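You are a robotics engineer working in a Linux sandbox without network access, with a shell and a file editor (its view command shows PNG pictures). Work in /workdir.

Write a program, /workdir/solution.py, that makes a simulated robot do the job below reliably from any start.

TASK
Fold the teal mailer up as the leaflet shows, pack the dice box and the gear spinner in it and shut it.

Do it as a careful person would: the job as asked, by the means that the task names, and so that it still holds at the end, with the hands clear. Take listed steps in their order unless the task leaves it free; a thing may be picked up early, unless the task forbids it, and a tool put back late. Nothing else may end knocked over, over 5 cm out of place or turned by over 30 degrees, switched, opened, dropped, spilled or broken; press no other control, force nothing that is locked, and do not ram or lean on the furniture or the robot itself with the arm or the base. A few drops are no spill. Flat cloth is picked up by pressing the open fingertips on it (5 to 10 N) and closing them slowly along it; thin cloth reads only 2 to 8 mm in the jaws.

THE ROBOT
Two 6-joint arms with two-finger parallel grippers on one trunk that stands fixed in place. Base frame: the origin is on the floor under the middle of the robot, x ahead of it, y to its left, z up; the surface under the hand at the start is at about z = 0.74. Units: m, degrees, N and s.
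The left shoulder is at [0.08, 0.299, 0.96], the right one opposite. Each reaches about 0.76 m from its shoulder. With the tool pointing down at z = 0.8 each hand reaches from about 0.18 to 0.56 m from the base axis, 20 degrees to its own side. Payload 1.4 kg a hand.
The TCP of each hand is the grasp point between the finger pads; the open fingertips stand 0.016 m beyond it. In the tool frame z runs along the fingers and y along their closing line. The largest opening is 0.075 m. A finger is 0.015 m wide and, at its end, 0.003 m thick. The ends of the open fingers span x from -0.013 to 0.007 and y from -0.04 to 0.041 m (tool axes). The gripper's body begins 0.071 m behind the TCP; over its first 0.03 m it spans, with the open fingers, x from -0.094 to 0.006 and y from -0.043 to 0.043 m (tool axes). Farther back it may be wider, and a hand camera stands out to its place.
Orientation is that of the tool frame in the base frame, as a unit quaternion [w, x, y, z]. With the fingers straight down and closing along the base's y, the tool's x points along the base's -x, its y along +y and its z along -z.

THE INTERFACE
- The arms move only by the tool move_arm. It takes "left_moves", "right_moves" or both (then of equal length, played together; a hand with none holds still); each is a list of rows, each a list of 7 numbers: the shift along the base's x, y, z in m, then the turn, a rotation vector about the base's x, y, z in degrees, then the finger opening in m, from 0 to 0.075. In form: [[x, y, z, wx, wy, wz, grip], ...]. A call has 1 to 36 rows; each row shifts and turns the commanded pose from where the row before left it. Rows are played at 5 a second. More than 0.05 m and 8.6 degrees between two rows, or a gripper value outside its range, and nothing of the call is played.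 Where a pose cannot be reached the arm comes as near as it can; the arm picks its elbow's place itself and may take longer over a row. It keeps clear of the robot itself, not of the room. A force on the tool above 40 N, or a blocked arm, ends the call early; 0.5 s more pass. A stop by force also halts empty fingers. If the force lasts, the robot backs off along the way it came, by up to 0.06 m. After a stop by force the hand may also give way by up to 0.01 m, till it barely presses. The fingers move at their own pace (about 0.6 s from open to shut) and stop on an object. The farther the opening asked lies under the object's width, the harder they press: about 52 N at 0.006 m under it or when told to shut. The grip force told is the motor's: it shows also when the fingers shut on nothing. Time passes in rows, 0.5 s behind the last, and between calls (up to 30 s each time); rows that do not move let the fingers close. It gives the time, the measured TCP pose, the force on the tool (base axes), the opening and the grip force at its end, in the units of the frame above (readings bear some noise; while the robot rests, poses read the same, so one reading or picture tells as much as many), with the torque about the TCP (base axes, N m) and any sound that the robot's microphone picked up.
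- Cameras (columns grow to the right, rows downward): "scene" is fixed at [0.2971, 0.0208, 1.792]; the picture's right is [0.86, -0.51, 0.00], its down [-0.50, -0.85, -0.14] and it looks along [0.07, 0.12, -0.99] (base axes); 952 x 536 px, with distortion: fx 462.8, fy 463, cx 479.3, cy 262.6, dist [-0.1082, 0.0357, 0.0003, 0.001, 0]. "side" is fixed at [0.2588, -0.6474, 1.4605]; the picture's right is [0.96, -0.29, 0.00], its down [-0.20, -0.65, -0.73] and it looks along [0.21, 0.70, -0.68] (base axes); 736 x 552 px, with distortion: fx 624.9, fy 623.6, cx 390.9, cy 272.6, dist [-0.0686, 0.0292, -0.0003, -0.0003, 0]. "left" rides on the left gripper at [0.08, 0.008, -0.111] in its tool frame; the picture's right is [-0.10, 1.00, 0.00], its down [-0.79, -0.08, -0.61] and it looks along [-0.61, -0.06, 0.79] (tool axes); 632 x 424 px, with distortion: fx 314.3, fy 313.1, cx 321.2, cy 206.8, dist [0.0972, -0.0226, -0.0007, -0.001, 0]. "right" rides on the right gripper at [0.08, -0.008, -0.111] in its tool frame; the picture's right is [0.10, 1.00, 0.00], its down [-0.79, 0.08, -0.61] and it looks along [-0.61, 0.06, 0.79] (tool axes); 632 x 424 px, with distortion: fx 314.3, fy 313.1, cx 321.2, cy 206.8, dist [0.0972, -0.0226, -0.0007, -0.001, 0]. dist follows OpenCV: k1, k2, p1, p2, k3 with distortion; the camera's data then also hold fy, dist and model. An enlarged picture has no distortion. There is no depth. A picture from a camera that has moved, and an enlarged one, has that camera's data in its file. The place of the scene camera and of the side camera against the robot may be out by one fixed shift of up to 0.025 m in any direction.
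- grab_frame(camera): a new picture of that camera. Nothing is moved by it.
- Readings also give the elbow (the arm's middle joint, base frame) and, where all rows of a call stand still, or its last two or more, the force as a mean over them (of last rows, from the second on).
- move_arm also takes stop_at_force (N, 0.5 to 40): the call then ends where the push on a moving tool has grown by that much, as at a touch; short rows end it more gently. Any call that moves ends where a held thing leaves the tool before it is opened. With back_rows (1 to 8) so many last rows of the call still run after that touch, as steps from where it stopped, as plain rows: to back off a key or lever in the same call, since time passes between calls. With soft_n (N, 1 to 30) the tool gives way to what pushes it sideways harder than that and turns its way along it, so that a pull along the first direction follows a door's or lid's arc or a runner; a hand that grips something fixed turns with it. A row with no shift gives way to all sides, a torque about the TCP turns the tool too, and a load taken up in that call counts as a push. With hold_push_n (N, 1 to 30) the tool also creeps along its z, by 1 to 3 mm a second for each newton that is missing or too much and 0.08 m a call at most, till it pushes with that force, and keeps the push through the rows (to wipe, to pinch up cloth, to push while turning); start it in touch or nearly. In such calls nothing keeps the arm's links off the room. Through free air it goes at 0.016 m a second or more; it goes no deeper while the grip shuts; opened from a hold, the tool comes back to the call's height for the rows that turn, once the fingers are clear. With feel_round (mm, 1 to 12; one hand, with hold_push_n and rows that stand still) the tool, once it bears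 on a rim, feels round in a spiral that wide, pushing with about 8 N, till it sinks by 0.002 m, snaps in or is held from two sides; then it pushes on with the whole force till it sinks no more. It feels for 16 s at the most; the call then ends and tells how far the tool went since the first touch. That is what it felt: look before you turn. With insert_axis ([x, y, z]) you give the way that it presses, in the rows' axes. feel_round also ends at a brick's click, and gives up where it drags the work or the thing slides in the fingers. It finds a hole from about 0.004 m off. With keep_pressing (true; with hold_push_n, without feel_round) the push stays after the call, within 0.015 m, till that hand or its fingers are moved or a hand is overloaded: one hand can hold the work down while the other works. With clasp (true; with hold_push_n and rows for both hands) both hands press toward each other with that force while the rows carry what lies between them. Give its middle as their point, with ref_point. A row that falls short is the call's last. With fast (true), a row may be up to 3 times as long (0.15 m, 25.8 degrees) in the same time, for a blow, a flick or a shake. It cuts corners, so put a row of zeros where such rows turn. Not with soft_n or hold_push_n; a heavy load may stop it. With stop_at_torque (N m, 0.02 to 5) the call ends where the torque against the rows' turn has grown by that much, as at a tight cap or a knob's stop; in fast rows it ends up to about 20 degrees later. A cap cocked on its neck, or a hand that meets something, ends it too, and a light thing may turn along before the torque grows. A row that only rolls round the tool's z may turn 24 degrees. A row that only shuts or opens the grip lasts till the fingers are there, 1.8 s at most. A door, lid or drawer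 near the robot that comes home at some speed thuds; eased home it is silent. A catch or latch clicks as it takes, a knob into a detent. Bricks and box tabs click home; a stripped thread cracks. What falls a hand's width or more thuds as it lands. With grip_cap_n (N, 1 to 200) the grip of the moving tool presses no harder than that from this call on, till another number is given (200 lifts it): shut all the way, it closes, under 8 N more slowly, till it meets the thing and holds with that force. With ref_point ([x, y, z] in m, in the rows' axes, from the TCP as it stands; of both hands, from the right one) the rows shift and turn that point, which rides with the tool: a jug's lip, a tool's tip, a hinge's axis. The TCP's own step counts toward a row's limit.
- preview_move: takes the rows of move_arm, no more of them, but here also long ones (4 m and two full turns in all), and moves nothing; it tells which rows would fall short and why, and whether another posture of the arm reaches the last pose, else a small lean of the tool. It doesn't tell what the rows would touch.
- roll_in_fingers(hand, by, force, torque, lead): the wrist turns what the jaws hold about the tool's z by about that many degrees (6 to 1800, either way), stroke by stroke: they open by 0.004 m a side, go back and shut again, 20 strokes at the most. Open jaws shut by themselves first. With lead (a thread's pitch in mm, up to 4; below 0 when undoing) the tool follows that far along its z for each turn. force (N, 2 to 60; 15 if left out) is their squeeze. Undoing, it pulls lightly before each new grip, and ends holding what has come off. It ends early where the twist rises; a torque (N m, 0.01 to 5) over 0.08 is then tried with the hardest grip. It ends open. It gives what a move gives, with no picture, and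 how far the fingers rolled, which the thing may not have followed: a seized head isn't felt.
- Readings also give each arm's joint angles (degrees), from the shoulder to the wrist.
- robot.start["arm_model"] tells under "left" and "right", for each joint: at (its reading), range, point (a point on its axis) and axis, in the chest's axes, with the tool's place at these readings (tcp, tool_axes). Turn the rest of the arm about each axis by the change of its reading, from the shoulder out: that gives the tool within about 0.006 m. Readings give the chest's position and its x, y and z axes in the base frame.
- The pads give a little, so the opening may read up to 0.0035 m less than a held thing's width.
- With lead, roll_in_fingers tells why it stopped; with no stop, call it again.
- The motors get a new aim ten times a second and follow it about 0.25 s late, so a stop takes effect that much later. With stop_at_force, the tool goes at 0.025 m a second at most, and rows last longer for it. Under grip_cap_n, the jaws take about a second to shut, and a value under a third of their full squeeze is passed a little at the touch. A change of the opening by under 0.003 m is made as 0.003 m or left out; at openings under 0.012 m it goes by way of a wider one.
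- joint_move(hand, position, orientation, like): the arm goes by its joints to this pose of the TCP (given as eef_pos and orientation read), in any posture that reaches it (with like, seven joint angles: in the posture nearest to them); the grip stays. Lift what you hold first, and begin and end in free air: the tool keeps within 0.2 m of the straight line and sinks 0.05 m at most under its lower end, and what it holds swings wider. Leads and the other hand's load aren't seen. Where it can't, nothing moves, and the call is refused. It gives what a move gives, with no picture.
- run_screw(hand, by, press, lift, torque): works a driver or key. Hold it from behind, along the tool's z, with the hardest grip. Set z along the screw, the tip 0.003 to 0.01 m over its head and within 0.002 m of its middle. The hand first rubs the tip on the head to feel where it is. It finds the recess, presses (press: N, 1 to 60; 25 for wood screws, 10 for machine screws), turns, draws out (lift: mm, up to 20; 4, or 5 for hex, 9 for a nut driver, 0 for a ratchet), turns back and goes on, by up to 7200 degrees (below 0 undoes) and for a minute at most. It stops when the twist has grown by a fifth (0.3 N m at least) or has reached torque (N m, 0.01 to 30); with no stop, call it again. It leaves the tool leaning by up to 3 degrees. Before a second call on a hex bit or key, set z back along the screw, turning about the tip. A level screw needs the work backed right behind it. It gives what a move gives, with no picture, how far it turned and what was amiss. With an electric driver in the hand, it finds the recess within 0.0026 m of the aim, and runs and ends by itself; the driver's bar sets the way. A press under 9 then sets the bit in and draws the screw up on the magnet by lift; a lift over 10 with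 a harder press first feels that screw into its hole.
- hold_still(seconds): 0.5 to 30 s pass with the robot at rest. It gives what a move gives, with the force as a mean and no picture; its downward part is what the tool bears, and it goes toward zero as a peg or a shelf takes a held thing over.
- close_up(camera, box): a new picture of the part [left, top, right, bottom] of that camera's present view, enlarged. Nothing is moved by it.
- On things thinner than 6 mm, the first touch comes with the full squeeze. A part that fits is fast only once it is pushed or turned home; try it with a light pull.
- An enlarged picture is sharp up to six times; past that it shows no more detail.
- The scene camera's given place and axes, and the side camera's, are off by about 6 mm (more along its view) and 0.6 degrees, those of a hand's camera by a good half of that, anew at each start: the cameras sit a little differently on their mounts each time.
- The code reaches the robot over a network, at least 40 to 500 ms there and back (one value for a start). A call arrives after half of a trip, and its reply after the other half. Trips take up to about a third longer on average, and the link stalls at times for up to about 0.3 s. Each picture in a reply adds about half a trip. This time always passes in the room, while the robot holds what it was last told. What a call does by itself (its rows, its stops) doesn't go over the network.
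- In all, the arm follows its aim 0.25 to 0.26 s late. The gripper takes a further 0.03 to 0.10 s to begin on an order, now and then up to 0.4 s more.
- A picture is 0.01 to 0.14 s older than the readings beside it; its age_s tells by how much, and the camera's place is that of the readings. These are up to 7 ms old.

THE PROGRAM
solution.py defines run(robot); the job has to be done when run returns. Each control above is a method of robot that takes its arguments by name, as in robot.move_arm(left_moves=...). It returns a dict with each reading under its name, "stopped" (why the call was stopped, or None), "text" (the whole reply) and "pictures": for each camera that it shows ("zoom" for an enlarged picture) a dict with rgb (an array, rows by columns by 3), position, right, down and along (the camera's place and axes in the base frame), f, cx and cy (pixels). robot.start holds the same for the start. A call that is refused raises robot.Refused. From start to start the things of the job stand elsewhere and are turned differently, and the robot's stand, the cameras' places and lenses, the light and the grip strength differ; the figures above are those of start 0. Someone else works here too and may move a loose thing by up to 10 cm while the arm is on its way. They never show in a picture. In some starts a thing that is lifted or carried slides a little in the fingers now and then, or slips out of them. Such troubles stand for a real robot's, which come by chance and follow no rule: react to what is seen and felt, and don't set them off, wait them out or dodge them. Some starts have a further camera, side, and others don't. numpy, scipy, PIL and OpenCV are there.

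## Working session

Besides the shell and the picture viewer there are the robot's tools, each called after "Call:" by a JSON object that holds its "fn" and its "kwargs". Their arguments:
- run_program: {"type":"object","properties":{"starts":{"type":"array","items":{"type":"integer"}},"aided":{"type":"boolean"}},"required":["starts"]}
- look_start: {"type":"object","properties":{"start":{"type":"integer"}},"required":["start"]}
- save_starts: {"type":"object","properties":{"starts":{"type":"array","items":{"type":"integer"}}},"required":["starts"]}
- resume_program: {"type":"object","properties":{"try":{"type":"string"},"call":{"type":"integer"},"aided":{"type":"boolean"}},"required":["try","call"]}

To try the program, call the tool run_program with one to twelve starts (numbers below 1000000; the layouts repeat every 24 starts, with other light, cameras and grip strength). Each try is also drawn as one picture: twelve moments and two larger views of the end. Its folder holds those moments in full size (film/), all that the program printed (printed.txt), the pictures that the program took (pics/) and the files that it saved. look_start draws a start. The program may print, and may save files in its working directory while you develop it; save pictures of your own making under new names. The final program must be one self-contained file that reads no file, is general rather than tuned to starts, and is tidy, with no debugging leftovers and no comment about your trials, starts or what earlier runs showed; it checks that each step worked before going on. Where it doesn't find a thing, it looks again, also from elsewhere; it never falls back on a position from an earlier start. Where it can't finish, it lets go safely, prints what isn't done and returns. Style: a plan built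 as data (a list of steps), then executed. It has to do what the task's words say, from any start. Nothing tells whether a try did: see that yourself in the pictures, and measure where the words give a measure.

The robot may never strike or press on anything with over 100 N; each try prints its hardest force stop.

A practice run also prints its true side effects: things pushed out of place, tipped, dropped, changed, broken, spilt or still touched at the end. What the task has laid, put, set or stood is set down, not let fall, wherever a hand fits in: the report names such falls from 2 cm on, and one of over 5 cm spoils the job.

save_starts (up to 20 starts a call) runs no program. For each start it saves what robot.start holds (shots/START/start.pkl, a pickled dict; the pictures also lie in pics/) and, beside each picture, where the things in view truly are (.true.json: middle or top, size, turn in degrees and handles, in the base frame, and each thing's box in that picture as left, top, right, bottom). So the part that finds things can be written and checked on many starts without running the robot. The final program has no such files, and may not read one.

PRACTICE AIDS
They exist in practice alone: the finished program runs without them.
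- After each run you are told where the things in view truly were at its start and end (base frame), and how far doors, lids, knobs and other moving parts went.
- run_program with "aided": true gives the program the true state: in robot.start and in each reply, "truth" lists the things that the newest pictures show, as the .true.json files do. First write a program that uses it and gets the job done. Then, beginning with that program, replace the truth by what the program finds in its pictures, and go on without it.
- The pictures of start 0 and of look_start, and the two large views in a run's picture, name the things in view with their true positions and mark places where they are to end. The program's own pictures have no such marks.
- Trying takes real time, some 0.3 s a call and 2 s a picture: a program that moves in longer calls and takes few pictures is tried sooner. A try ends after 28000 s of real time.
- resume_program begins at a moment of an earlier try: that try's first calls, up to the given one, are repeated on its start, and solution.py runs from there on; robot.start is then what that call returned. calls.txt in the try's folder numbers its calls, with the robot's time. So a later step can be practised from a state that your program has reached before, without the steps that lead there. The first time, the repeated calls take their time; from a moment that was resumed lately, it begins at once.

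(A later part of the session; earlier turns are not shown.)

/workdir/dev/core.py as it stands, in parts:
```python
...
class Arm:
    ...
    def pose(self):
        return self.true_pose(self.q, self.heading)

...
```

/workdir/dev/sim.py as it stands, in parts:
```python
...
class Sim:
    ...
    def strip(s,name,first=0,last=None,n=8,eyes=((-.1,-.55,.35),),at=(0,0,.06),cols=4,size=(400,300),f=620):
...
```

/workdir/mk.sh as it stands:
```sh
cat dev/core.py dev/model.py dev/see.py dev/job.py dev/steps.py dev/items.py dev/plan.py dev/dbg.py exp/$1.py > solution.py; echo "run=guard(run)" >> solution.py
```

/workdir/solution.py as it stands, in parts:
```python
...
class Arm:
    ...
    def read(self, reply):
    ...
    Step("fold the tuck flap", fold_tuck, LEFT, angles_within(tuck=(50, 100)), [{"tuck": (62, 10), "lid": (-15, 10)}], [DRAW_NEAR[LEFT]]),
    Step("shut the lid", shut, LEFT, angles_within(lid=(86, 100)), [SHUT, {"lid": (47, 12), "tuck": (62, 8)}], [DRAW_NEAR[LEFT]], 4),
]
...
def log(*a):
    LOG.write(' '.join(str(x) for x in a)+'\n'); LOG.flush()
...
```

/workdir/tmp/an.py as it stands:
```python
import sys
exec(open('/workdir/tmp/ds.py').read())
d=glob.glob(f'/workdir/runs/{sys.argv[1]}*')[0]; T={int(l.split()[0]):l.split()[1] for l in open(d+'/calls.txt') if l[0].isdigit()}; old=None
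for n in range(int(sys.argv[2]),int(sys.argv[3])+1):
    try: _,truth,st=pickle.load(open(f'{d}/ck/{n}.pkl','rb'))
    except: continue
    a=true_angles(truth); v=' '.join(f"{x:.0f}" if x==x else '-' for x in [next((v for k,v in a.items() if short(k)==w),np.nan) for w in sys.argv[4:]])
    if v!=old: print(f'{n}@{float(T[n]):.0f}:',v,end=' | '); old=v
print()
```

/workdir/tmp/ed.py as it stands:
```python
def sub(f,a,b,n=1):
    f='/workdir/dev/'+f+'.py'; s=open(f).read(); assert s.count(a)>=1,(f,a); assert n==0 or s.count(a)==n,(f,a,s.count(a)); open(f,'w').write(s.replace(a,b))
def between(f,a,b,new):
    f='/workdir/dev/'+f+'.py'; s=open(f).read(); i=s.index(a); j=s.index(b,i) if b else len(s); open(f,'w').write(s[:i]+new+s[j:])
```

View /workdir/tmp/a.png

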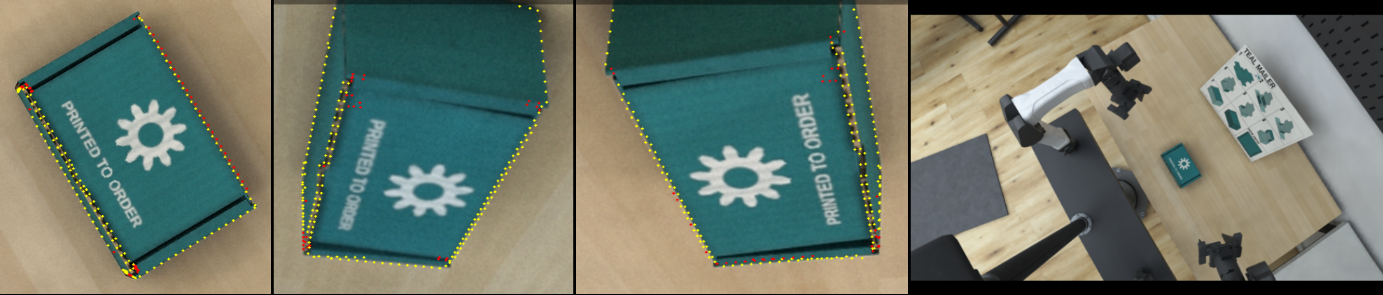

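```bash
cd /workdir && python3 - <<'E'
exec(open('tmp/ed.py').read())
sub('plan','lid=(86, 100)','lid=(84, 100)')
open('sum.py','w').write('''import sys,glob,re,collections
for n in range(int(sys.argv[1]),int(sys.argv[-1])+1):
    for d in glob.glob(f'runs/{n:03d}_*'):
        L=[l.strip() for l in open(d+'/log.txt') if l.strip()]
        S=[re.sub(r'\\b(the|and|it|to|in|up|where|both|hands|reach|toward|flat)\\b ?','',l.split('== ')[1]).strip() for l in L if '== ' in l and 'TROUBLE' not in l]
        C=collections.Counter(S); t=[l for l in L if ' SEE ' in l]
        print(d[5:],t[-1].split()[1] if t else '',L[-1][:260] if not L[-1].startswith('DONE') else 'DONE','| clicks',sum('click' in l for l in L),'|',', '.join(f'{k} x{v}' for k,v in C.items() if v>1))
        W=[re.sub(r'stopped in |\\(the readings.*|; the commanded.*|move_arm |, approached as far as the arm can|== TROUBLE ','',l)[:125] for l in L if ('!!' in l and 'click' not in l and 'preview' not in l) or 'TROUBLE' in l or ('moved' in l and float(re.search(r'moved ([0-9.]+)',l+' moved 0')[1])>15)]
        for w in W[:7]: print('     ',w)
        if len(W)>7: print('      ...',len(W))
''')
E
sh mk.sh g1; python3 -m py_compile solution.py; python3 sum.py 57 58
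```

```text
057_start0 918s FAILED fold the left wall up and roll it in | clicks 0 | fold left wall roll x4, draw mailer x3
      !! 448 row 3 (left hand): the held thing left the tool
      !! 451 row 2 (right hand): the force on the tool passed its limit at 40 N 
      [452] row 2 (right hand): the force on the tool passed its limit at 40 N 
      !! 497 row 13 (left hand): the held thing left the tool
      !! 499 row 9 (left hand): the held thing left the tool
      !! 516  right hand out of reach: row 16 (row 16: the arm would meet the robot's body; short by 0.017 m and 0.0 degrees)
      !! 517  right hand out of reach: row 1 (row 1: the arm would meet the robot's body; short by 0.02 m and 1.0 degrees)
      ... 12
058_start0 950s DONE | clicks 1 | 
```

Call:
{"fn": "run_program", "kwargs": {"starts": [1,2,3,4,5,6], "aided": true}}

```text
start 1: the program ran to its end; ended at 988 s after 531 calls; force stops 1, the hardest at 40 N; side effects: none; picture: runs/059_start1/film.png
truly, at the start (base frame, m): teal mailer middle [0.463, 0.024, 0.741], turned -43.0 degrees; dice box middle [0.417, -0.259, 0.749], turned 50.0 degrees; teal mailer inside top [0.466, 0.027, 0.743], turned -43.0 degrees; gear spinner middle [0.497, 0.301, 0.748], turned -79.0 degrees; teal mailer left inner wall middle [0.331, 0.147, 0.741], turned to -0.0 degrees (shut 90.0, open 0.0)
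truly, at the end (base frame, m): teal mailer middle [0.421, 0.004, 0.741], turned -90.0 degrees; dice box middle [0.424, -0.021, 0.752], turned -2.0 degrees; teal mailer inside top [0.425, 0.004, 0.743], turned -90.0 degrees; gear spinner middle [0.414, 0.037, 0.751], turned -105.0 degrees; teal mailer left wall top middle [0.42, 0.084, 0.802], turned to 93.3 degrees (shut 90.0, open 0.0); teal mailer right wall top middle [0.421, -0.077, 0.803], turned to 82.3 degrees (shut 90.0, open 0.0); teal mailer left front ear middle [0.391, 0.084, 0.771], turned to 89.4 degrees (shut 90.0, open 0.0); teal mailer left outer wall middle [0.42, 0.087, 0.772], turned to 89.6 degrees (shut 90.0, open 0.0); teal mailer right front ear middle [0.392, -0.077, 0.771], turned to 89.5 degrees (shut 90.0, open 0.0); teal mailer left inner wall middle [0.42, 0.08, 0.772], turned to 86.0 degrees (shut 90.0, open 0.0); teal mailer left lid wing middle [0.422, 0.072, 0.778], turned to 100.2 degrees (shut 90.0, open 0.0); teal mailer right outer wall middle [0.422, -0.08, 0.772], turned to 89.6 degrees (shut 90.0, open 0.0); teal mailer right inner wall middle [0.421, -0.073, 0.774], turned to 96.9 degrees (shut 90.0, open 0.0); teal mailer right lid wing middle [0.423, -0.064, 0.778], turned to 100.0 degrees (shut 90.0, open 0.0); teal mailer left back ear middle [0.448, 0.084, 0.77], turned to 89.5 degrees (shut 90.0, open 0.0); teal mailer right back ear middle [0.45, -0.076, 0.77], turned to 89.5 degrees (shut 90.0, open 0.0)
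truly, parts that move: teal mailer left inner wall turns from 90 (shut) to 0 (open) degrees: -0 at the start, -0.3 to 108.5 on the way, 86 at the end; teal mailer left lid wing turns from 90 (shut) to 0 (open) degrees: 0 at the start, 0 to 172 on the way, 100.2 at the end; teal mailer left wall top turns from 90 (shut) to 0 (open) degrees: -0 at the start, -0 to 98.4 on the way, 93.3 at the end; teal mailer left back ear turns from 90 (shut) to 0 (open) degrees: 0 at the start, -5 to 170.8 on the way, 89.5 at the end; teal mailer left outer wall turns from 90 (shut) to 0 (open) degrees: -0 at the start, -0.1 to 90.5 on the way, 89.6 at the end; teal mailer left front ear turns from 90 (shut) to 0 (open) degrees: -0 at the start, -10.9 to 170.5 on the way, 89.4 at the end; teal mailer back wall turns from 90 (shut) to 0 (open) degrees: -0 at the start, -0 to 138.2 on the way, 91.2 at the end; teal mailer front wall turns from 90 (shut) to 0 (open) degrees: 0 at the start, 0 to 140.1 on the way, 89.3 at the end

start 2: the program ran to its end; ended at 1073 s after 547 calls; force stops 1, the hardest at 40 N; side effects: none; picture: runs/059_start2/film.png
truly, at the start (base frame, m): teal mailer middle [0.337, -0.048, 0.741], turned -93.0 degrees; dice box middle [0.4, -0.302, 0.749], turned 66.0 degrees; teal mailer inside top [0.341, -0.048, 0.743], turned -93.0 degrees; gear spinner middle [0.258, 0.259, 0.748], turned -150.0 degrees; teal mailer left inner wall middle [0.347, 0.133, 0.741], turned to -0.0 degrees (shut 90.0, open 0.0); teal mailer left wall top middle [0.345, 0.1, 0.741], turned to -0.0 degrees (shut 90.0, open 0.0); teal mailer left outer wall middle [0.343, 0.066, 0.741], turned to -0.0 degrees (shut 90.0, open 0.0); teal mailer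 left front ear middle [0.262, 0.059, 0.741], turned to -0.0 degrees (shut 90.0, open 0.0); teal mailer left back ear middle [0.423, 0.05, 0.741], turned to 0.0 degrees (shut 90.0, open 0.0); teal mailer right inner wall middle [0.328, -0.228, 0.741], turned to -0.0 degrees (shut 90.0, open 0.0); teal mailer right wall top middle [0.33, -0.196, 0.741], turned to -0.0 degrees (shut 90.0, open 0.0); teal mailer right outer wall middle [0.331, -0.162, 0.741], turned to -0.0 degrees (shut 90.0, open 0.0); teal mailer right back ear middle [0.412, -0.155, 0.741], turned to 0.0 degrees (shut 90.0, open 0.0); teal mailer right front ear middle [0.252, -0.146, 0.741], turned to -0.0 degrees (shut 90.0, open 0.0); teal mailer front wall middle [0.256, -0.044, 0.741], turned to 0.0 degrees (shut 90.0, open 0.0); teal mailer back wall middle [0.419, -0.052, 0.741], turned to -0.0 degrees (shut 90.0, open 0.0)
truly, at the end (base frame, m): teal mailer middle [0.435, 0.001, 0.741], turned -91.0 degrees; dice box middle [0.44, -0.02, 0.752], turned 0.0 degrees; teal mailer inside top [0.439, 0.001, 0.743], turned -91.0 degrees; gear spinner middle [0.436, 0.036, 0.751], turned -106.0 degrees; teal mailer left wall top middle [0.437, 0.081, 0.802], turned to 91.4 degrees (shut 90.0, open 0.0); teal mailer right wall top middle [0.434, -0.079, 0.803], turned to 86.0 degrees (shut 90.0, open 0.0); teal mailer left front ear middle [0.407, 0.082, 0.771], turned to 89.4 degrees (shut 90.0, open 0.0); teal mailer left outer wall middle [0.437, 0.084, 0.772], turned to 89.6 degrees (shut 90.0, open 0.0); teal mailer right front ear middle [0.404, -0.079, 0.771], turned to 89.5 degrees (shut 90.0, open 0.0); teal mailer left inner wall middle [0.437, 0.077, 0.773], turned to 87.9 degrees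 (shut 90.0, open 0.0); teal mailer left lid wing middle [0.438, 0.069, 0.778], turned to 99.1 degrees (shut 90.0, open 0.0); teal mailer right outer wall middle [0.434, -0.083, 0.772], turned to 89.6 degrees (shut 90.0, open 0.0); teal mailer right inner wall middle [0.434, -0.075, 0.773], turned to 93.3 degrees (shut 90.0, open 0.0); teal mailer right lid wing middle [0.435, -0.067, 0.778], turned to 100.3 degrees (shut 90.0, open 0.0); teal mailer left back ear middle [0.465, 0.08, 0.77], turned to 89.5 degrees (shut 90.0, open 0.0); teal mailer right back ear middle [0.462, -0.08, 0.77], turned to 89.5 degrees (shut 90.0, open 0.0)
truly, parts that move: teal mailer left inner wall turns from 90 (shut) to 0 (open) degrees: -0 at the start, -0.3 to 109.1 on the way, 87.9 at the end; teal mailer left wall top turns from 90 (shut) to 0 (open) degrees: -0 at the start, -1.4 to 98.5 on the way, 91.4 at the end; teal mailer left outer wall turns from 90 (shut) to 0 (open) degrees: -0 at the start, -0.1 to 90.9 on the way, 89.6 at the end; teal mailer left front ear turns from 90 (shut) to 0 (open) degrees: -0 at the start, -21.6 to 167 on the way, 89.4 at the end; teal mailer left back ear turns from 90 (shut) to 0 (open) degrees: 0 at the start, -1 to 171.2 on the way, 89.5 at the end; teal mailer right inner wall turns from 90 (shut) to 0 (open) degrees: -0 at the start, -0 to 107.5 on the way, 93.3 at the end; teal mailer right wall top turns from 90 (shut) to 0 (open) degrees: -0 at the start, -0.3 to 97.8 on the way, 86 at the end; teal mailer right outer wall turns from 90 (shut) to 0 (open) degrees: -0 at the start, -0.1 to 101.9 on the way, 89.6 at the end

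start 3: the program ran to its end; ended at 1135 s after 556 calls; force stops 1, the hardest at 40 N; side effects: none; picture: runs/059_start3/film.png
truly, at the start (base frame, m): teal mailer middle [0.394, -0.114, 0.741], turned -21.0 degrees; dice box middle [0.349, -0.495, 0.749], turned 150.0 degrees; teal mailer inside top [0.396, -0.11, 0.743], turned -21.0 degrees; gear spinner middle [0.383, 0.191, 0.748], turned -100.0 degrees; teal mailer left back ear middle [0.327, -0.002, 0.741], turned to 0.0 degrees (shut 90.0, open 0.0); teal mailer left inner wall middle [0.225, -0.049, 0.741], turned to -0.0 degrees (shut 90.0, open 0.0); teal mailer left lid wing middle [0.364, 0.072, 0.741], turned to 0.0 degrees (shut 90.0, open 0.0); teal mailer left wall top middle [0.256, -0.061, 0.741], turned to -0.0 degrees (shut 90.0, open 0.0); teal mailer left outer wall middle [0.288, -0.073, 0.741], turned to -0.0 degrees (shut 90.0, open 0.0); teal mailer front wall middle [0.365, -0.19, 0.741], turned to 0.0 degrees (shut 90.0, open 0.0); teal mailer right front ear middle [0.461, -0.225, 0.741], turned to -0.0 degrees (shut 90.0, open 0.0); teal mailer back wall middle [0.424, -0.037, 0.741], turned to -0.0 degrees (shut 90.0, open 0.0); teal mailer left front ear middle [0.27, -0.153, 0.741], turned to -0.0 degrees (shut 90.0, open 0.0); teal mailer lid middle [0.452, 0.038, 0.741], turned to -0.0 degrees (shut 90.0, open 0.0); teal mailer right outer wall middle [0.501, -0.154, 0.741], turned to -0.0 degrees (shut 90.0, open 0.0); teal mailer right wall top middle [0.533, -0.166, 0.741], turned to -0.0 degrees (shut 90.0, open 0.0)
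truly, at the end (base frame, m): teal mailer middle [0.43, -0.007, 0.741], turned -88.0 degrees; dice box middle [0.431, -0.028, 0.752], turned -178.0 degrees; teal mailer inside top [0.434, -0.007, 0.743], turned -88.0 degrees; gear spinner middle [0.432, 0.029, 0.751], turned -102.0 degrees; teal mailer right wall top middle [0.433, -0.087, 0.803], turned to 79.9 degrees (shut 90.0, open 0.0); teal mailer left wall top middle [0.427, 0.073, 0.802], turned to 91.2 degrees (shut 90.0, open 0.0); teal mailer right front ear middle [0.404, -0.088, 0.771], turned to 90.0 degrees (shut 90.0, open 0.0); teal mailer right outer wall middle [0.434, -0.09, 0.772], turned to 89.7 degrees (shut 90.0, open 0.0); teal mailer right inner wall middle [0.433, -0.083, 0.774], turned to 99.3 degrees (shut 90.0, open 0.0); teal mailer right lid wing middle [0.434, -0.075, 0.778], turned to 99.9 degrees (shut 90.0, open 0.0); teal mailer left front ear middle [0.397, 0.072, 0.771], turned to 89.4 degrees (shut 90.0, open 0.0); teal mailer left outer wall middle [0.426, 0.076, 0.772], turned to 89.5 degrees (shut 90.0, open 0.0); teal mailer left inner wall middle [0.427, 0.069, 0.773], turned to 88.1 degrees (shut 90.0, open 0.0); teal mailer left lid wing middle [0.429, 0.061, 0.778], turned to 99.1 degrees (shut 90.0, open 0.0); teal mailer right back ear middle [0.462, -0.086, 0.77], turned to 90.0 degrees (shut 90.0, open 0.0); teal mailer left back ear middle [0.455, 0.074, 0.77], turned to 89.5 degrees (shut 90.0, open 0.0)
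truly, parts that move: teal mailer left back ear turns from 90 (shut) to 0 (open) degrees: 0 at the start, -1.9 to 163.4 on the way, 89.5 at the end; teal mailer left inner wall turns from 90 (shut) to 0 (open) degrees: -0 at the start, -0 to 110.4 on the way, 88.1 at the end; teal mailer left lid wing turns from 90 (shut) to 0 (open) degrees: 0 at the start, -1.1 to 172 on the way, 99.1 at the end; teal mailer left wall top turns from 90 (shut) to 0 (open) degrees: -0 at the start, -0 to 98.2 on the way, 91.2 at the end; teal mailer left outer wall turns from 90 (shut) to 0 (open) degrees: -0 at the start, -0.1 to 90.5 on the way, 89.5 at the end; teal mailer front wall turns from 90 (shut) to 0 (open) degrees: 0 at the start, 0 to 139 on the way, 89.3 at the end; teal mailer right front ear turns from 90 (shut) to 0 (open) degrees: -0 at the start, -8.5 to 165.5 on the way, 90 at the end; teal mailer back wall turns from 90 (shut) to 0 (open) degrees: -0 at the start, -0 to 135.9 on the way, 91.1 at the end

start 4: the program ran to its end; ended at 972 s after 537 calls; force stops 1, the hardest at 40 N; side effects: none; picture: runs/059_start4/film.png
truly, at the start (base frame, m): teal mailer middle [0.479, -0.07, 0.741], turned -35.0 degrees; dice box middle [0.435, -0.306, 0.749], turned -131.0 degrees; teal mailer inside top [0.481, -0.067, 0.743], turned -35.0 degrees; gear spinner middle [0.339, 0.243, 0.748], turned 61.0 degrees; teal mailer left inner wall middle [0.331, 0.035, 0.741], turned to -0.0 degrees (shut 90.0, open 0.0); teal mailer left wall top middle [0.358, 0.016, 0.741], turned to -0.0 degrees (shut 90.0, open 0.0); teal mailer left outer wall middle [0.386, -0.004, 0.741], turned to -0.0 degrees (shut 90.0, open 0.0); teal mailer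 left back ear middle [0.442, 0.055, 0.741], turned to 0.0 degrees (shut 90.0, open 0.0); teal mailer left front ear middle [0.349, -0.076, 0.741], turned to -0.0 degrees (shut 90.0, open 0.0); teal mailer left lid wing middle [0.496, 0.117, 0.741], turned to 0.0 degrees (shut 90.0, open 0.0); teal mailer back wall middle [0.526, -0.003, 0.741], turned to -0.0 degrees (shut 90.0, open 0.0); teal mailer front wall middle [0.432, -0.136, 0.741], turned to 0.0 degrees (shut 90.0, open 0.0); teal mailer lid middle [0.573, 0.063, 0.741], turned to -0.0 degrees (shut 90.0, open 0.0); teal mailer tuck flap middle [0.617, 0.125, 0.741], turned to -0.0 degrees (shut 90.0, open 0.0)
truly, at the end (base frame, m): teal mailer middle [0.422, 0.003, 0.741], turned -88.0 degrees; dice box middle [0.423, -0.021, 0.752], turned -176.0 degrees; teal mailer inside top [0.426, 0.003, 0.743], turned -88.0 degrees; gear spinner middle [0.423, 0.039, 0.751], turned 49.0 degrees; teal mailer right wall top middle [0.425, -0.077, 0.802], turned to 90.6 degrees (shut 90.0, open 0.0); teal mailer left wall top middle [0.42, 0.083, 0.802], turned to 93.5 degrees (shut 90.0, open 0.0); teal mailer right front ear middle [0.396, -0.078, 0.771], turned to 89.5 degrees (shut 90.0, open 0.0); teal mailer left front ear middle [0.391, 0.082, 0.771], turned to 89.4 degrees (shut 90.0, open 0.0); teal mailer right outer wall middle [0.425, -0.081, 0.772], turned to 89.5 degrees (shut 90.0, open 0.0); teal mailer left outer wall middle [0.42, 0.086, 0.772], turned to 89.6 degrees (shut 90.0, open 0.0); teal mailer right inner wall middle [0.425, -0.073, 0.773], turned to 88.7 degrees (shut 90.0, open 0.0); teal mailer right lid wing middle [0.426, -0.065, 0.778], turned to 99.9 degrees (shut 90.0, open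 0.0); teal mailer left lid wing middle [0.422, 0.071, 0.778], turned to 99.9 degrees (shut 90.0, open 0.0); teal mailer left inner wall middle [0.42, 0.079, 0.772], turned to 85.8 degrees (shut 90.0, open 0.0); teal mailer right back ear middle [0.453, -0.076, 0.77], turned to 89.5 degrees (shut 90.0, open 0.0); teal mailer left back ear middle [0.448, 0.084, 0.77], turned to 89.5 degrees (shut 90.0, open 0.0)
truly, parts that move: teal mailer left inner wall turns from 90 (shut) to 0 (open) degrees: -0 at the start, -0 to 110.4 on the way, 85.8 at the end; teal mailer left wall top turns from 90 (shut) to 0 (open) degrees: -0 at the start, -0.2 to 98.5 on the way, 93.5 at the end; teal mailer left outer wall turns from 90 (shut) to 0 (open) degrees: -0 at the start, -0.1 to 90.6 on the way, 89.6 at the end; teal mailer left back ear turns from 90 (shut) to 0 (open) degrees: 0 at the start, -6.3 to 163.7 on the way, 89.5 at the end; teal mailer left front ear turns from 90 (shut) to 0 (open) degrees: -0 at the start, -18.6 to 167.5 on the way, 89.4 at the end; teal mailer left lid wing turns from 90 (shut) to 0 (open) degrees: 0 at the start, -0.5 to 172 on the way, 99.9 at the end; teal mailer back wall turns from 90 (shut) to 0 (open) degrees: -0 at the start, -0 to 139 on the way, 91.1 at the end; teal mailer front wall turns from 90 (shut) to 0 (open) degrees: 0 at the start, 0 to 143 on the way, 89.3 at the end

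start 5: the program ran to its end; ended at 1001 s after 528 calls; force stops 0; side effects: none; picture: runs/059_start5/film.png
truly, at the start (base frame, m): teal mailer middle [0.438, 0.014, 0.741], turned -119.0 degrees; dice box middle [0.403, -0.302, 0.749], turned -179.0 degrees; teal mailer inside top [0.442, 0.012, 0.743], turned -119.0 degrees; gear spinner middle [0.409, 0.218, 0.748], turned -177.0 degrees; teal mailer right inner wall middle [0.351, -0.145, 0.741], turned to -0.0 degrees (shut 90.0, open 0.0); teal mailer right wall top middle [0.367, -0.116, 0.741], turned to -0.0 degrees (shut 90.0, open 0.0); teal mailer front wall middle [0.366, 0.053, 0.741], turned to 0.0 degrees (shut 90.0, open 0.0); teal mailer right outer wall middle [0.383, -0.086, 0.741], turned to -0.0 degrees (shut 90.0, open 0.0); teal mailer right front ear middle [0.318, -0.037, 0.741], turned to -0.0 degrees (shut 90.0, open 0.0); teal mailer left front ear middle [0.417, 0.142, 0.741], turned to -0.0 degrees (shut 90.0, open 0.0); teal mailer right back ear middle [0.459, -0.115, 0.741], turned to 0.0 degrees (shut 90.0, open 0.0); teal mailer left outer wall middle [0.493, 0.114, 0.741], turned to -0.0 degrees (shut 90.0, open 0.0); teal mailer left wall top middle [0.509, 0.143, 0.741], turned to -0.0 degrees (shut 90.0, open 0.0); teal mailer left inner wall middle [0.525, 0.172, 0.741], turned to -0.0 degrees (shut 90.0, open 0.0); teal mailer back wall middle [0.51, -0.026, 0.741], turned to -0.0 degrees (shut 90.0, open 0.0); teal mailer right lid wing middle [0.535, -0.147, 0.741], turned to 0.0 degrees (shut 90.0, open 0.0)
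truly, at the end (base frame, m): teal mailer middle [0.425, 0.007, 0.741], turned -89.0 degrees; dice box middle [0.43, -0.012, 0.752], turned 177.0 degrees; teal mailer inside top [0.429, 0.007, 0.743], turned -89.0 degrees; gear spinner middle [0.423, 0.045, 0.751], turned 173.0 degrees; teal mailer left wall top middle [0.424, 0.087, 0.802], turned to 93.4 degrees (shut 90.0, open 0.0); teal mailer right wall top middle [0.427, -0.074, 0.803], turned to 87.0 degrees (shut 90.0, open 0.0); teal mailer left lid wing middle [0.423, 0.074, 0.789], turned to 102.6 degrees (shut 90.0, open 0.0); teal mailer left front ear middle [0.394, 0.086, 0.771], turned to 89.4 degrees (shut 90.0, open 0.0); teal mailer right lid wing middle [0.425, -0.062, 0.788], turned to 100.3 degrees (shut 90.0, open 0.0); teal mailer left outer wall middle [0.424, 0.09, 0.772], turned to 89.6 degrees (shut 90.0, open 0.0); teal mailer right front ear middle [0.397, -0.074, 0.771], turned to 89.8 degrees (shut 90.0, open 0.0); teal mailer left inner wall middle [0.424, 0.083, 0.772], turned to 85.9 degrees (shut 90.0, open 0.0); teal mailer right outer wall middle [0.427, -0.077, 0.772], turned to 89.6 degrees (shut 90.0, open 0.0); teal mailer right inner wall middle [0.426, -0.07, 0.773], turned to 92.3 degrees (shut 90.0, open 0.0); teal mailer left back ear middle [0.452, 0.087, 0.771], turned to 89.4 degrees (shut 90.0, open 0.0); teal mailer right back ear middle [0.455, -0.073, 0.771], turned to 89.9 degrees (shut 90.0, open 0.0)
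truly, parts that move: teal mailer right inner wall turns from 90 (shut) to 0 (open) degrees: -0 at the start, -0 to 108.3 on the way, 92.3 at the end; teal mailer right wall top turns from 90 (shut) to 0 (open) degrees: -0 at the start, -0.6 to 98.3 on the way, 87 at the end; teal mailer front wall turns from 90 (shut) to 0 (open) degrees: 0 at the start, 0 to 144.2 on the way, 89.6 at the end; teal mailer right outer wall turns from 90 (shut) to 0 (open) degrees: -0 at the start, -0.1 to 100.3 on the way, 89.6 at the end; teal mailer right front ear turns from 90 (shut) to 0 (open) degrees: -0 at the start, -21.8 to 166.5 on the way, 89.8 at the end; teal mailer left front ear turns from 90 (shut) to 0 (open) degrees: -0 at the start, -21.8 to 161.8 on the way, 89.4 at the end; teal mailer right back ear turns from 90 (shut) to 0 (open) degrees: 0 at the start, -2.9 to 168.6 on the way, 89.9 at the end; teal mailer left outer wall turns from 90 (shut) to 0 (open) degrees: -0 at the start, -0.1 to 90.8 on the way, 89.6 at the end

start 6: the program ran to its end; ended at 1024 s after 544 calls; force stops 0; side effects: none; picture: runs/059_start6/film.png
truly, at the start (base frame, m): teal mailer middle [0.41, 0.023, 0.741], turned -26.0 degrees; dice box middle [0.319, -0.272, 0.749], turned -147.0 degrees; teal mailer inside top [0.412, 0.027, 0.743], turned -26.0 degrees; gear spinner middle [0.432, 0.367, 0.748], turned -152.0 degrees; teal mailer left back ear middle [0.353, 0.14, 0.741], turned to 0.0 degrees (shut 90.0, open 0.0); teal mailer left wall top middle [0.277, 0.088, 0.741], turned to -0.0 degrees (shut 90.0, open 0.0); teal mailer left inner wall middle [0.247, 0.102, 0.741], turned to -0.0 degrees (shut 90.0, open 0.0); teal mailer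 left outer wall middle [0.307, 0.073, 0.741], turned to -0.0 degrees (shut 90.0, open 0.0); teal mailer left lid wing middle [0.396, 0.211, 0.741], turned to 0.0 degrees (shut 90.0, open 0.0); teal mailer left front ear middle [0.283, -0.005, 0.741], turned to -0.0 degrees (shut 90.0, open 0.0); teal mailer back wall middle [0.446, 0.097, 0.741], turned to -0.0 degrees (shut 90.0, open 0.0); teal mailer lid middle [0.481, 0.17, 0.741], turned to -0.0 degrees (shut 90.0, open 0.0); teal mailer front wall middle [0.375, -0.05, 0.741], turned to 0.0 degrees (shut 90.0, open 0.0); teal mailer tuck flap middle [0.514, 0.239, 0.741], turned to -0.0 degrees (shut 90.0, open 0.0); teal mailer right front ear middle [0.467, -0.094, 0.741], turned to -0.0 degrees (shut 90.0, open 0.0); teal mailer right back ear middle [0.537, 0.051, 0.741], turned to 0.0 degrees (shut 90.0, open 0.0)
truly, at the end (base frame, m): teal mailer middle [0.43, 0.008, 0.741], turned -86.0 degrees; dice box middle [0.437, -0.016, 0.752], turned -174.0 degrees; teal mailer inside top [0.434, 0.009, 0.743], turned -86.0 degrees; gear spinner middle [0.427, 0.041, 0.751], turned 176.0 degrees; teal mailer left wall top middle [0.423, 0.088, 0.802], turned to 91.2 degrees (shut 90.0, open 0.0); teal mailer right wall top middle [0.436, -0.072, 0.803], turned to 80.2 degrees (shut 90.0, open 0.0); teal mailer right front ear middle [0.407, -0.074, 0.771], turned to 89.5 degrees (shut 90.0, open 0.0); teal mailer left front ear middle [0.394, 0.086, 0.771], turned to 89.5 degrees (shut 90.0, open 0.0); teal mailer left outer wall middle [0.423, 0.092, 0.772], turned to 89.6 degrees (shut 90.0, open 0.0); teal mailer right outer wall middle [0.436, -0.075, 0.772], turned to 89.6 degrees (shut 90.0, open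 0.0); teal mailer right inner wall middle [0.436, -0.068, 0.774], turned to 99.1 degrees (shut 90.0, open 0.0); teal mailer left inner wall middle [0.424, 0.085, 0.773], turned to 88.1 degrees (shut 90.0, open 0.0); teal mailer left lid wing middle [0.426, 0.077, 0.778], turned to 99.8 degrees (shut 90.0, open 0.0); teal mailer right lid wing middle [0.436, -0.06, 0.778], turned to 99.7 degrees (shut 90.0, open 0.0); teal mailer left back ear middle [0.452, 0.09, 0.77], turned to 89.5 degrees (shut 90.0, open 0.0); teal mailer right back ear middle [0.464, -0.069, 0.77], turned to 89.5 degrees (shut 90.0, open 0.0)
truly, parts that move: teal mailer left back ear turns from 90 (shut) to 0 (open) degrees: 0 at the start, -1.5 to 165.5 on the way, 89.5 at the end; teal mailer left wall top turns from 90 (shut) to 0 (open) degrees: -0 at the start, -0 to 98.4 on the way, 91.2 at the end; teal mailer left inner wall turns from 90 (shut) to 0 (open) degrees: -0 at the start, -0.3 to 110.1 on the way, 88.1 at the end; teal mailer left outer wall turns from 90 (shut) to 0 (open) degrees: -0 at the start, -0.1 to 90.6 on the way, 89.6 at the end; teal mailer left lid wing turns from 90 (shut) to 0 (open) degrees: 0 at the start, -1 to 172 on the way, 99.8 at the end; teal mailer left front ear turns from 90 (shut) to 0 (open) degrees: -0 at the start, -6.7 to 164.6 on the way, 89.5 at the end; teal mailer back wall turns from 90 (shut) to 0 (open) degrees: -0 at the start, -0 to 135.6 on the way, 91.2 at the end; teal mailer lid turns from 90 (shut) to 0 (open) degrees: -0 at the start, -42.1 to 91.5 on the way, 91.5 at the end
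```

```bash
cd /workdir; python3 sum.py 59 64
```

```text
059_start6 1024s DONE | clicks 2 | turn mailer x3, tip a wing x2, tip front wall x3, draw mailer x2, pack dice box x2
      !! 203 row 2 (right hand): the held thing left the tool
      [435] the dice box has met something
      !! 529 row 1 (left hand): the held thing left the tool
059_start4 972s DONE | clicks 2 | turn mailer x3, tip a wing x2, tip front wall x3, draw mailer x2, tip right wall x2
      [103] 104s dice box moved 54.1 -48.1 grasp 96 -20:  | d0,0,0 R(111,-256,69) F(-3,-2,-1) w75
      !! 191 row 2 (right hand): the force on the tool passed its limit at 40 N 
      [192] row 2 (right hand): the force on the tool passed its limit at 40 N 
      !! 237  right hand out of reach: row 12 (row 12: the arm would meet the other arm; short by 0.006 m and 5.0 degrees)
059_start3 1134s DONE | clicks 2 | turn mailer x4, tip a wing x2, tip front wall x5, tip right wall x2, pack dice box x2
      !! 188 row 2 (right hand): the force on the tool passed its limit at 40 N 
      [189] row 2 (right hand): the force on the tool passed its limit at 40 N 
      !! 210 row 2 (right hand): the held thing left the tool
      [458] the dice box has met something
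059_start5 1000s DONE | clicks 2 | turn mailer x2, tip a wing x3, fold back wall x2, tip front wall x2, draw mailer x2, tip left wall x2
      !! 160 row 4 (left hand): the arm was blocked (hand on something outside)
      [161] row 4 (left hand): the arm was blocked (hand on something outside)
059_start2 1073s DONE | clicks 2 | turn mailer x4, tip a wing x2, tip front wall x2, draw mailer x2, tip right wall x2, tip left wall x2
      !! 194 row 2 (right hand): the force on the tool passed its limit at 40 N 
      [195] row 2 (right hand): the force on the tool passed its limit at 40 N 
      !! 354 row 1 (right hand): the held thing left the tool
059_start1 988s DONE | clicks 2 | turn mailer x2, tip front wall x3, draw mailer x3, tip right wall x2, fold right wall roll x2
      [103] the dice box has met something
      !! 185 row 2 (right hand): the held thing left the tool
      !! 318 row 10 (right hand): the force on the tool passed its limit at 40 N 
      [319] row 10 (right hand): the force on the tool passed its limit at 40 N 
```

```bash
cd /workdir && cat > rv.sh <<'E'
awk -v a=$2 -v b=$3 '/^\[[0-9]+\]/{n=substr($1,2)+0} n>=a&&n<=b&&NF' $(ls -d runs/$1 runs/$1_* 2>/dev/null | tail -1)/log.txt | sed 's/; the commanded pose.*//; s/(the readings.*//' | cut -c1-${4:-160}
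E
sed -i "s#glob.glob(f'/workdir/runs/{sys.argv\[1\]}\*')\[0\]#sorted(glob.glob(f'/workdir/runs/{sys.argv[1]}*'))[0]#" tmp/*.py
echo "--5 end"; sh rv.sh 059_start5 500 600 | tail -19; for s in 1 2 3 4 5 6; do echo "s$s: $(python3 tmp/an.py 059_start$s 330 600 rt | sed 's/@[0-9]*//g' | cut -c1-300)"; done; for s in 1 2 3 4 6; do grep -h 'press[0-9]*:' runs/059_start$s/log.txt | tr '\n' ' ' | sed 's/\[[0-9]*\] [0-9]*s//g; s/| d[-0-9,]*//g' | cut -c1-250; echo; tail -2 runs/059_start$s/log.txt | head -1 | cut -c1-110; done
```

```text
--5 end
[505] == shut the lid
[507] 971s side pressed: rt=87 tuck=65 | d-1,-1,0 R(79,-8,66) F(0,1,14) w55
[509] 975s above:  | d-1,-1,0 L(-1,84,183) F(1,4,0) w36
[510] 976s lid-5: tuck=74 lid=-9 back=91 | d-1,-1,0 L(-2,64,181) F(1,4,3) w39
[511] 977s lid6: tuck=84 lid=3 | d-1,-1,0 L(-2,40,171) F(-1,0,2) w36
[512] 979s lid18: tuck=92 lid=19 | d-1,-1,0 L(-3,12,156) F(1,2,2) w29
[513] 980s lid30: tuck=99 lid=26 | d-1,-1,0 L(-4,0,145) F(1,2,4) w29
[514] 981s lid42: tuck=110 lid=31 | d-1,-1,0 L(-5,-5,131) F(0,-1,5) w33
[515] 982s lid50: tuck=116 lid=43 | d-1,-1,0 L(-4,-15,118) F(0,-1,6) w30
[516] 983s lid59: lid=54 | d-1,-1,0 L(-5,-22,106) F(0,-2,5) w30
[517] 985s lid67: tuck=113 lid=66 | d-1,-1,0 L(-5,-28,89) F(0,-4,5) w31
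[518] 986s lid73: tuck=105 lid=73 | d-1,-1,0 L(-6,-33,79) F(1,1,3) w35
[519] 988s press3: tuck=99 lid=79 | d-1,-1,0 L(-1,-48,75) F(-1,-1,1) w60
[520] 988s press5: tuck=98 lid=80 | d-1,-1,0
[521] 989s press8:  | d-1,-1,0 L(-5,-43,75) F(-6,-4,19) w60
[522] 990s press14: tuck=97 lid=81 lw=102 | d-1,-1,0
[523] 994s closed:  | d-1,-1,0
[528] 1000s SEE 417,3,-90 lid=81(+3) tuck=97(-9) lw=103(-3) lt=93(-5) li=86(+6)
DONE
s1: 330: 1 | 341: -0 | 342: 9 | 343: 38 | 344: 60 | 345: 72 | 346: 90 | 347: 92 | 348: 93 | 349: 86 | 350: 75 | 351: 80 | 355: 83 | 361: - | 364: 83 | 372: 84 | 400: 83 | 422: - | 423: 83 | 480: 84 | 485: 83 | 487: 84 | 491: 83 | 504: 82 | 
s2: 330: 1 | 332: 2 | 333: 3 | 335: 1 | 347: 10 | 348: 46 | 349: 62 | 350: 75 | 351: 96 | 352: 98 | 354: 70 | 356: 74 | 357: 81 | 358: 80 | 361: 86 | 362: 87 | 369: - | 373: 87 | 378: - | 382: 87 | 387: - | 388: 87 | 401: 88 | 413: 87 | 414: 88 | 417: 87 | 431: - | 432: 87 | 502: 88 | 503: 87 | 506: 86 
s3: 330: 0 | 332: -0 | 333: 0 | 345: 2 | 346: 1 | 348: 2 | 351: 1 | 363: 0 | 364: 10 | 365: 38 | 366: 57 | 367: 69 | 368: 86 | 369: 89 | 370: 90 | 371: 84 | 372: 74 | 373: 80 | 383: - | 387: 80 | 417: 81 | 422: 80 | 436: - | 437: 80 | 452: - | 455: 80 | 505: 81 | 516: 80 | 
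s4: 330: 0 | 337: 2 | 338: 1 | 340: 2 | 341: 3 | 343: 1 | 354: -0 | 355: 9 | 356: 38 | 357: 56 | 358: 70 | 359: 92 | 360: 97 | 362: 86 | 363: 76 | 364: 82 | 365: 81 | 368: 91 | 369: 92 | 374: - | 377: 92 | 385: 91 | 390: 92 | 414: 91 | 428: - | 429: 91 | 488: 92 | 497: 91 | 
s5: 330: 1 | 335: -1 | 336: 12 | 337: 49 | 338: 67 | 339: 84 | 340: 98 | 343: 87 | 344: 72 | 345: 82 | 346: 81 | 349: 88 | 355: - | 358: 88 | 364: - | 367: 88 | 373: - | 374: 88 | 388: 89 | 399: 88 | 417: - | 418: 88 | 501: 87 | 
s6: 330: 1 | 343: -0 | 344: 11 | 345: 47 | 346: 70 | 347: 82 | 348: 88 | 349: 89 | 350: 90 | 351: 85 | 352: 75 | 357: 81 | 363: - | 367: 81 | 372: - | 373: 81 | 380: 82 | 403: 81 | 417: - | 418: 81 | 497: 82 | 500: 81 | 514: 80 | 
 press3: tuck=97 lid=82  L(-1,-53,73) F(0,0,1) w60  press5: tuck=88 lid=92  L(4,-59,60) F(-1,0,6) w60  press8:   L(2,-58,60) F(-5,-4,16) w60  press14:   

[531] 988s SEE 420,4,-89 lid=92(-6) tuck=88 lo=90(+3) lt=93(-5) li=86(+6) rt=82(+6) ri=97(-5)
 press3: tuck=95 lid=84  L(1,-55,69) F(-1,-2,3) w60  press5: tuck=88 lid=92  L(4,-59,58) F(-2,-2,8) w60  press8:    press14:   L(0,-57,60) F(-3,-1,20) w60 

[547] 1073s SEE 425,5,-91 lid=92(-5) tuck=88 lt=91(-3) li=88(+4) ro=90(+3)
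 press3: tuck=99 lid=79  L(-2,-51,72) F(1,0,2) w60  press5: tuck=88 lid=91 lw=99  L(2,-58,59) F(-1,0,4) w60  press8:    press14:   

[556] 1134s SEE 429,-8,-88 lid=92(-5) tuck=88 lt=91(-3) li=88(+4) ro=90(+3) rt=80(+8) ri=99(-7)
 press3: tuck=97 lid=82  L(-1,-52,72) F(0,-1,2) w60  press5: tuck=88 lid=92  L(1,-56,62) F(-1,-2,6) w60  press8:   L(-2,-55,62) F(-5,-3,16) w59  press14:   L(-5,-53,64) F(-3,-3,22) w60 

[537] 972s SEE 417,1,-88 lid=92(-5) tuck=88 lt=94(-5) li=86(+6) ro=90(+3) ri=89(+3)
 press3: tuck=95 lid=84  L(5,-56,68) F(0,0,2) w60  press5: tuck=88 lid=92  L(7,-59,58) F(-2,-1,5) w60  press8:    press14:   L(3,-56,59) F(-3,-3,21) w60 

[544] 1024s SEE 424,0,-87 lid=92(-4) tuck=88 lt=91(-3) li=88(+4) ro=90(+3) rt=80(+8) ri=99(-7)
```

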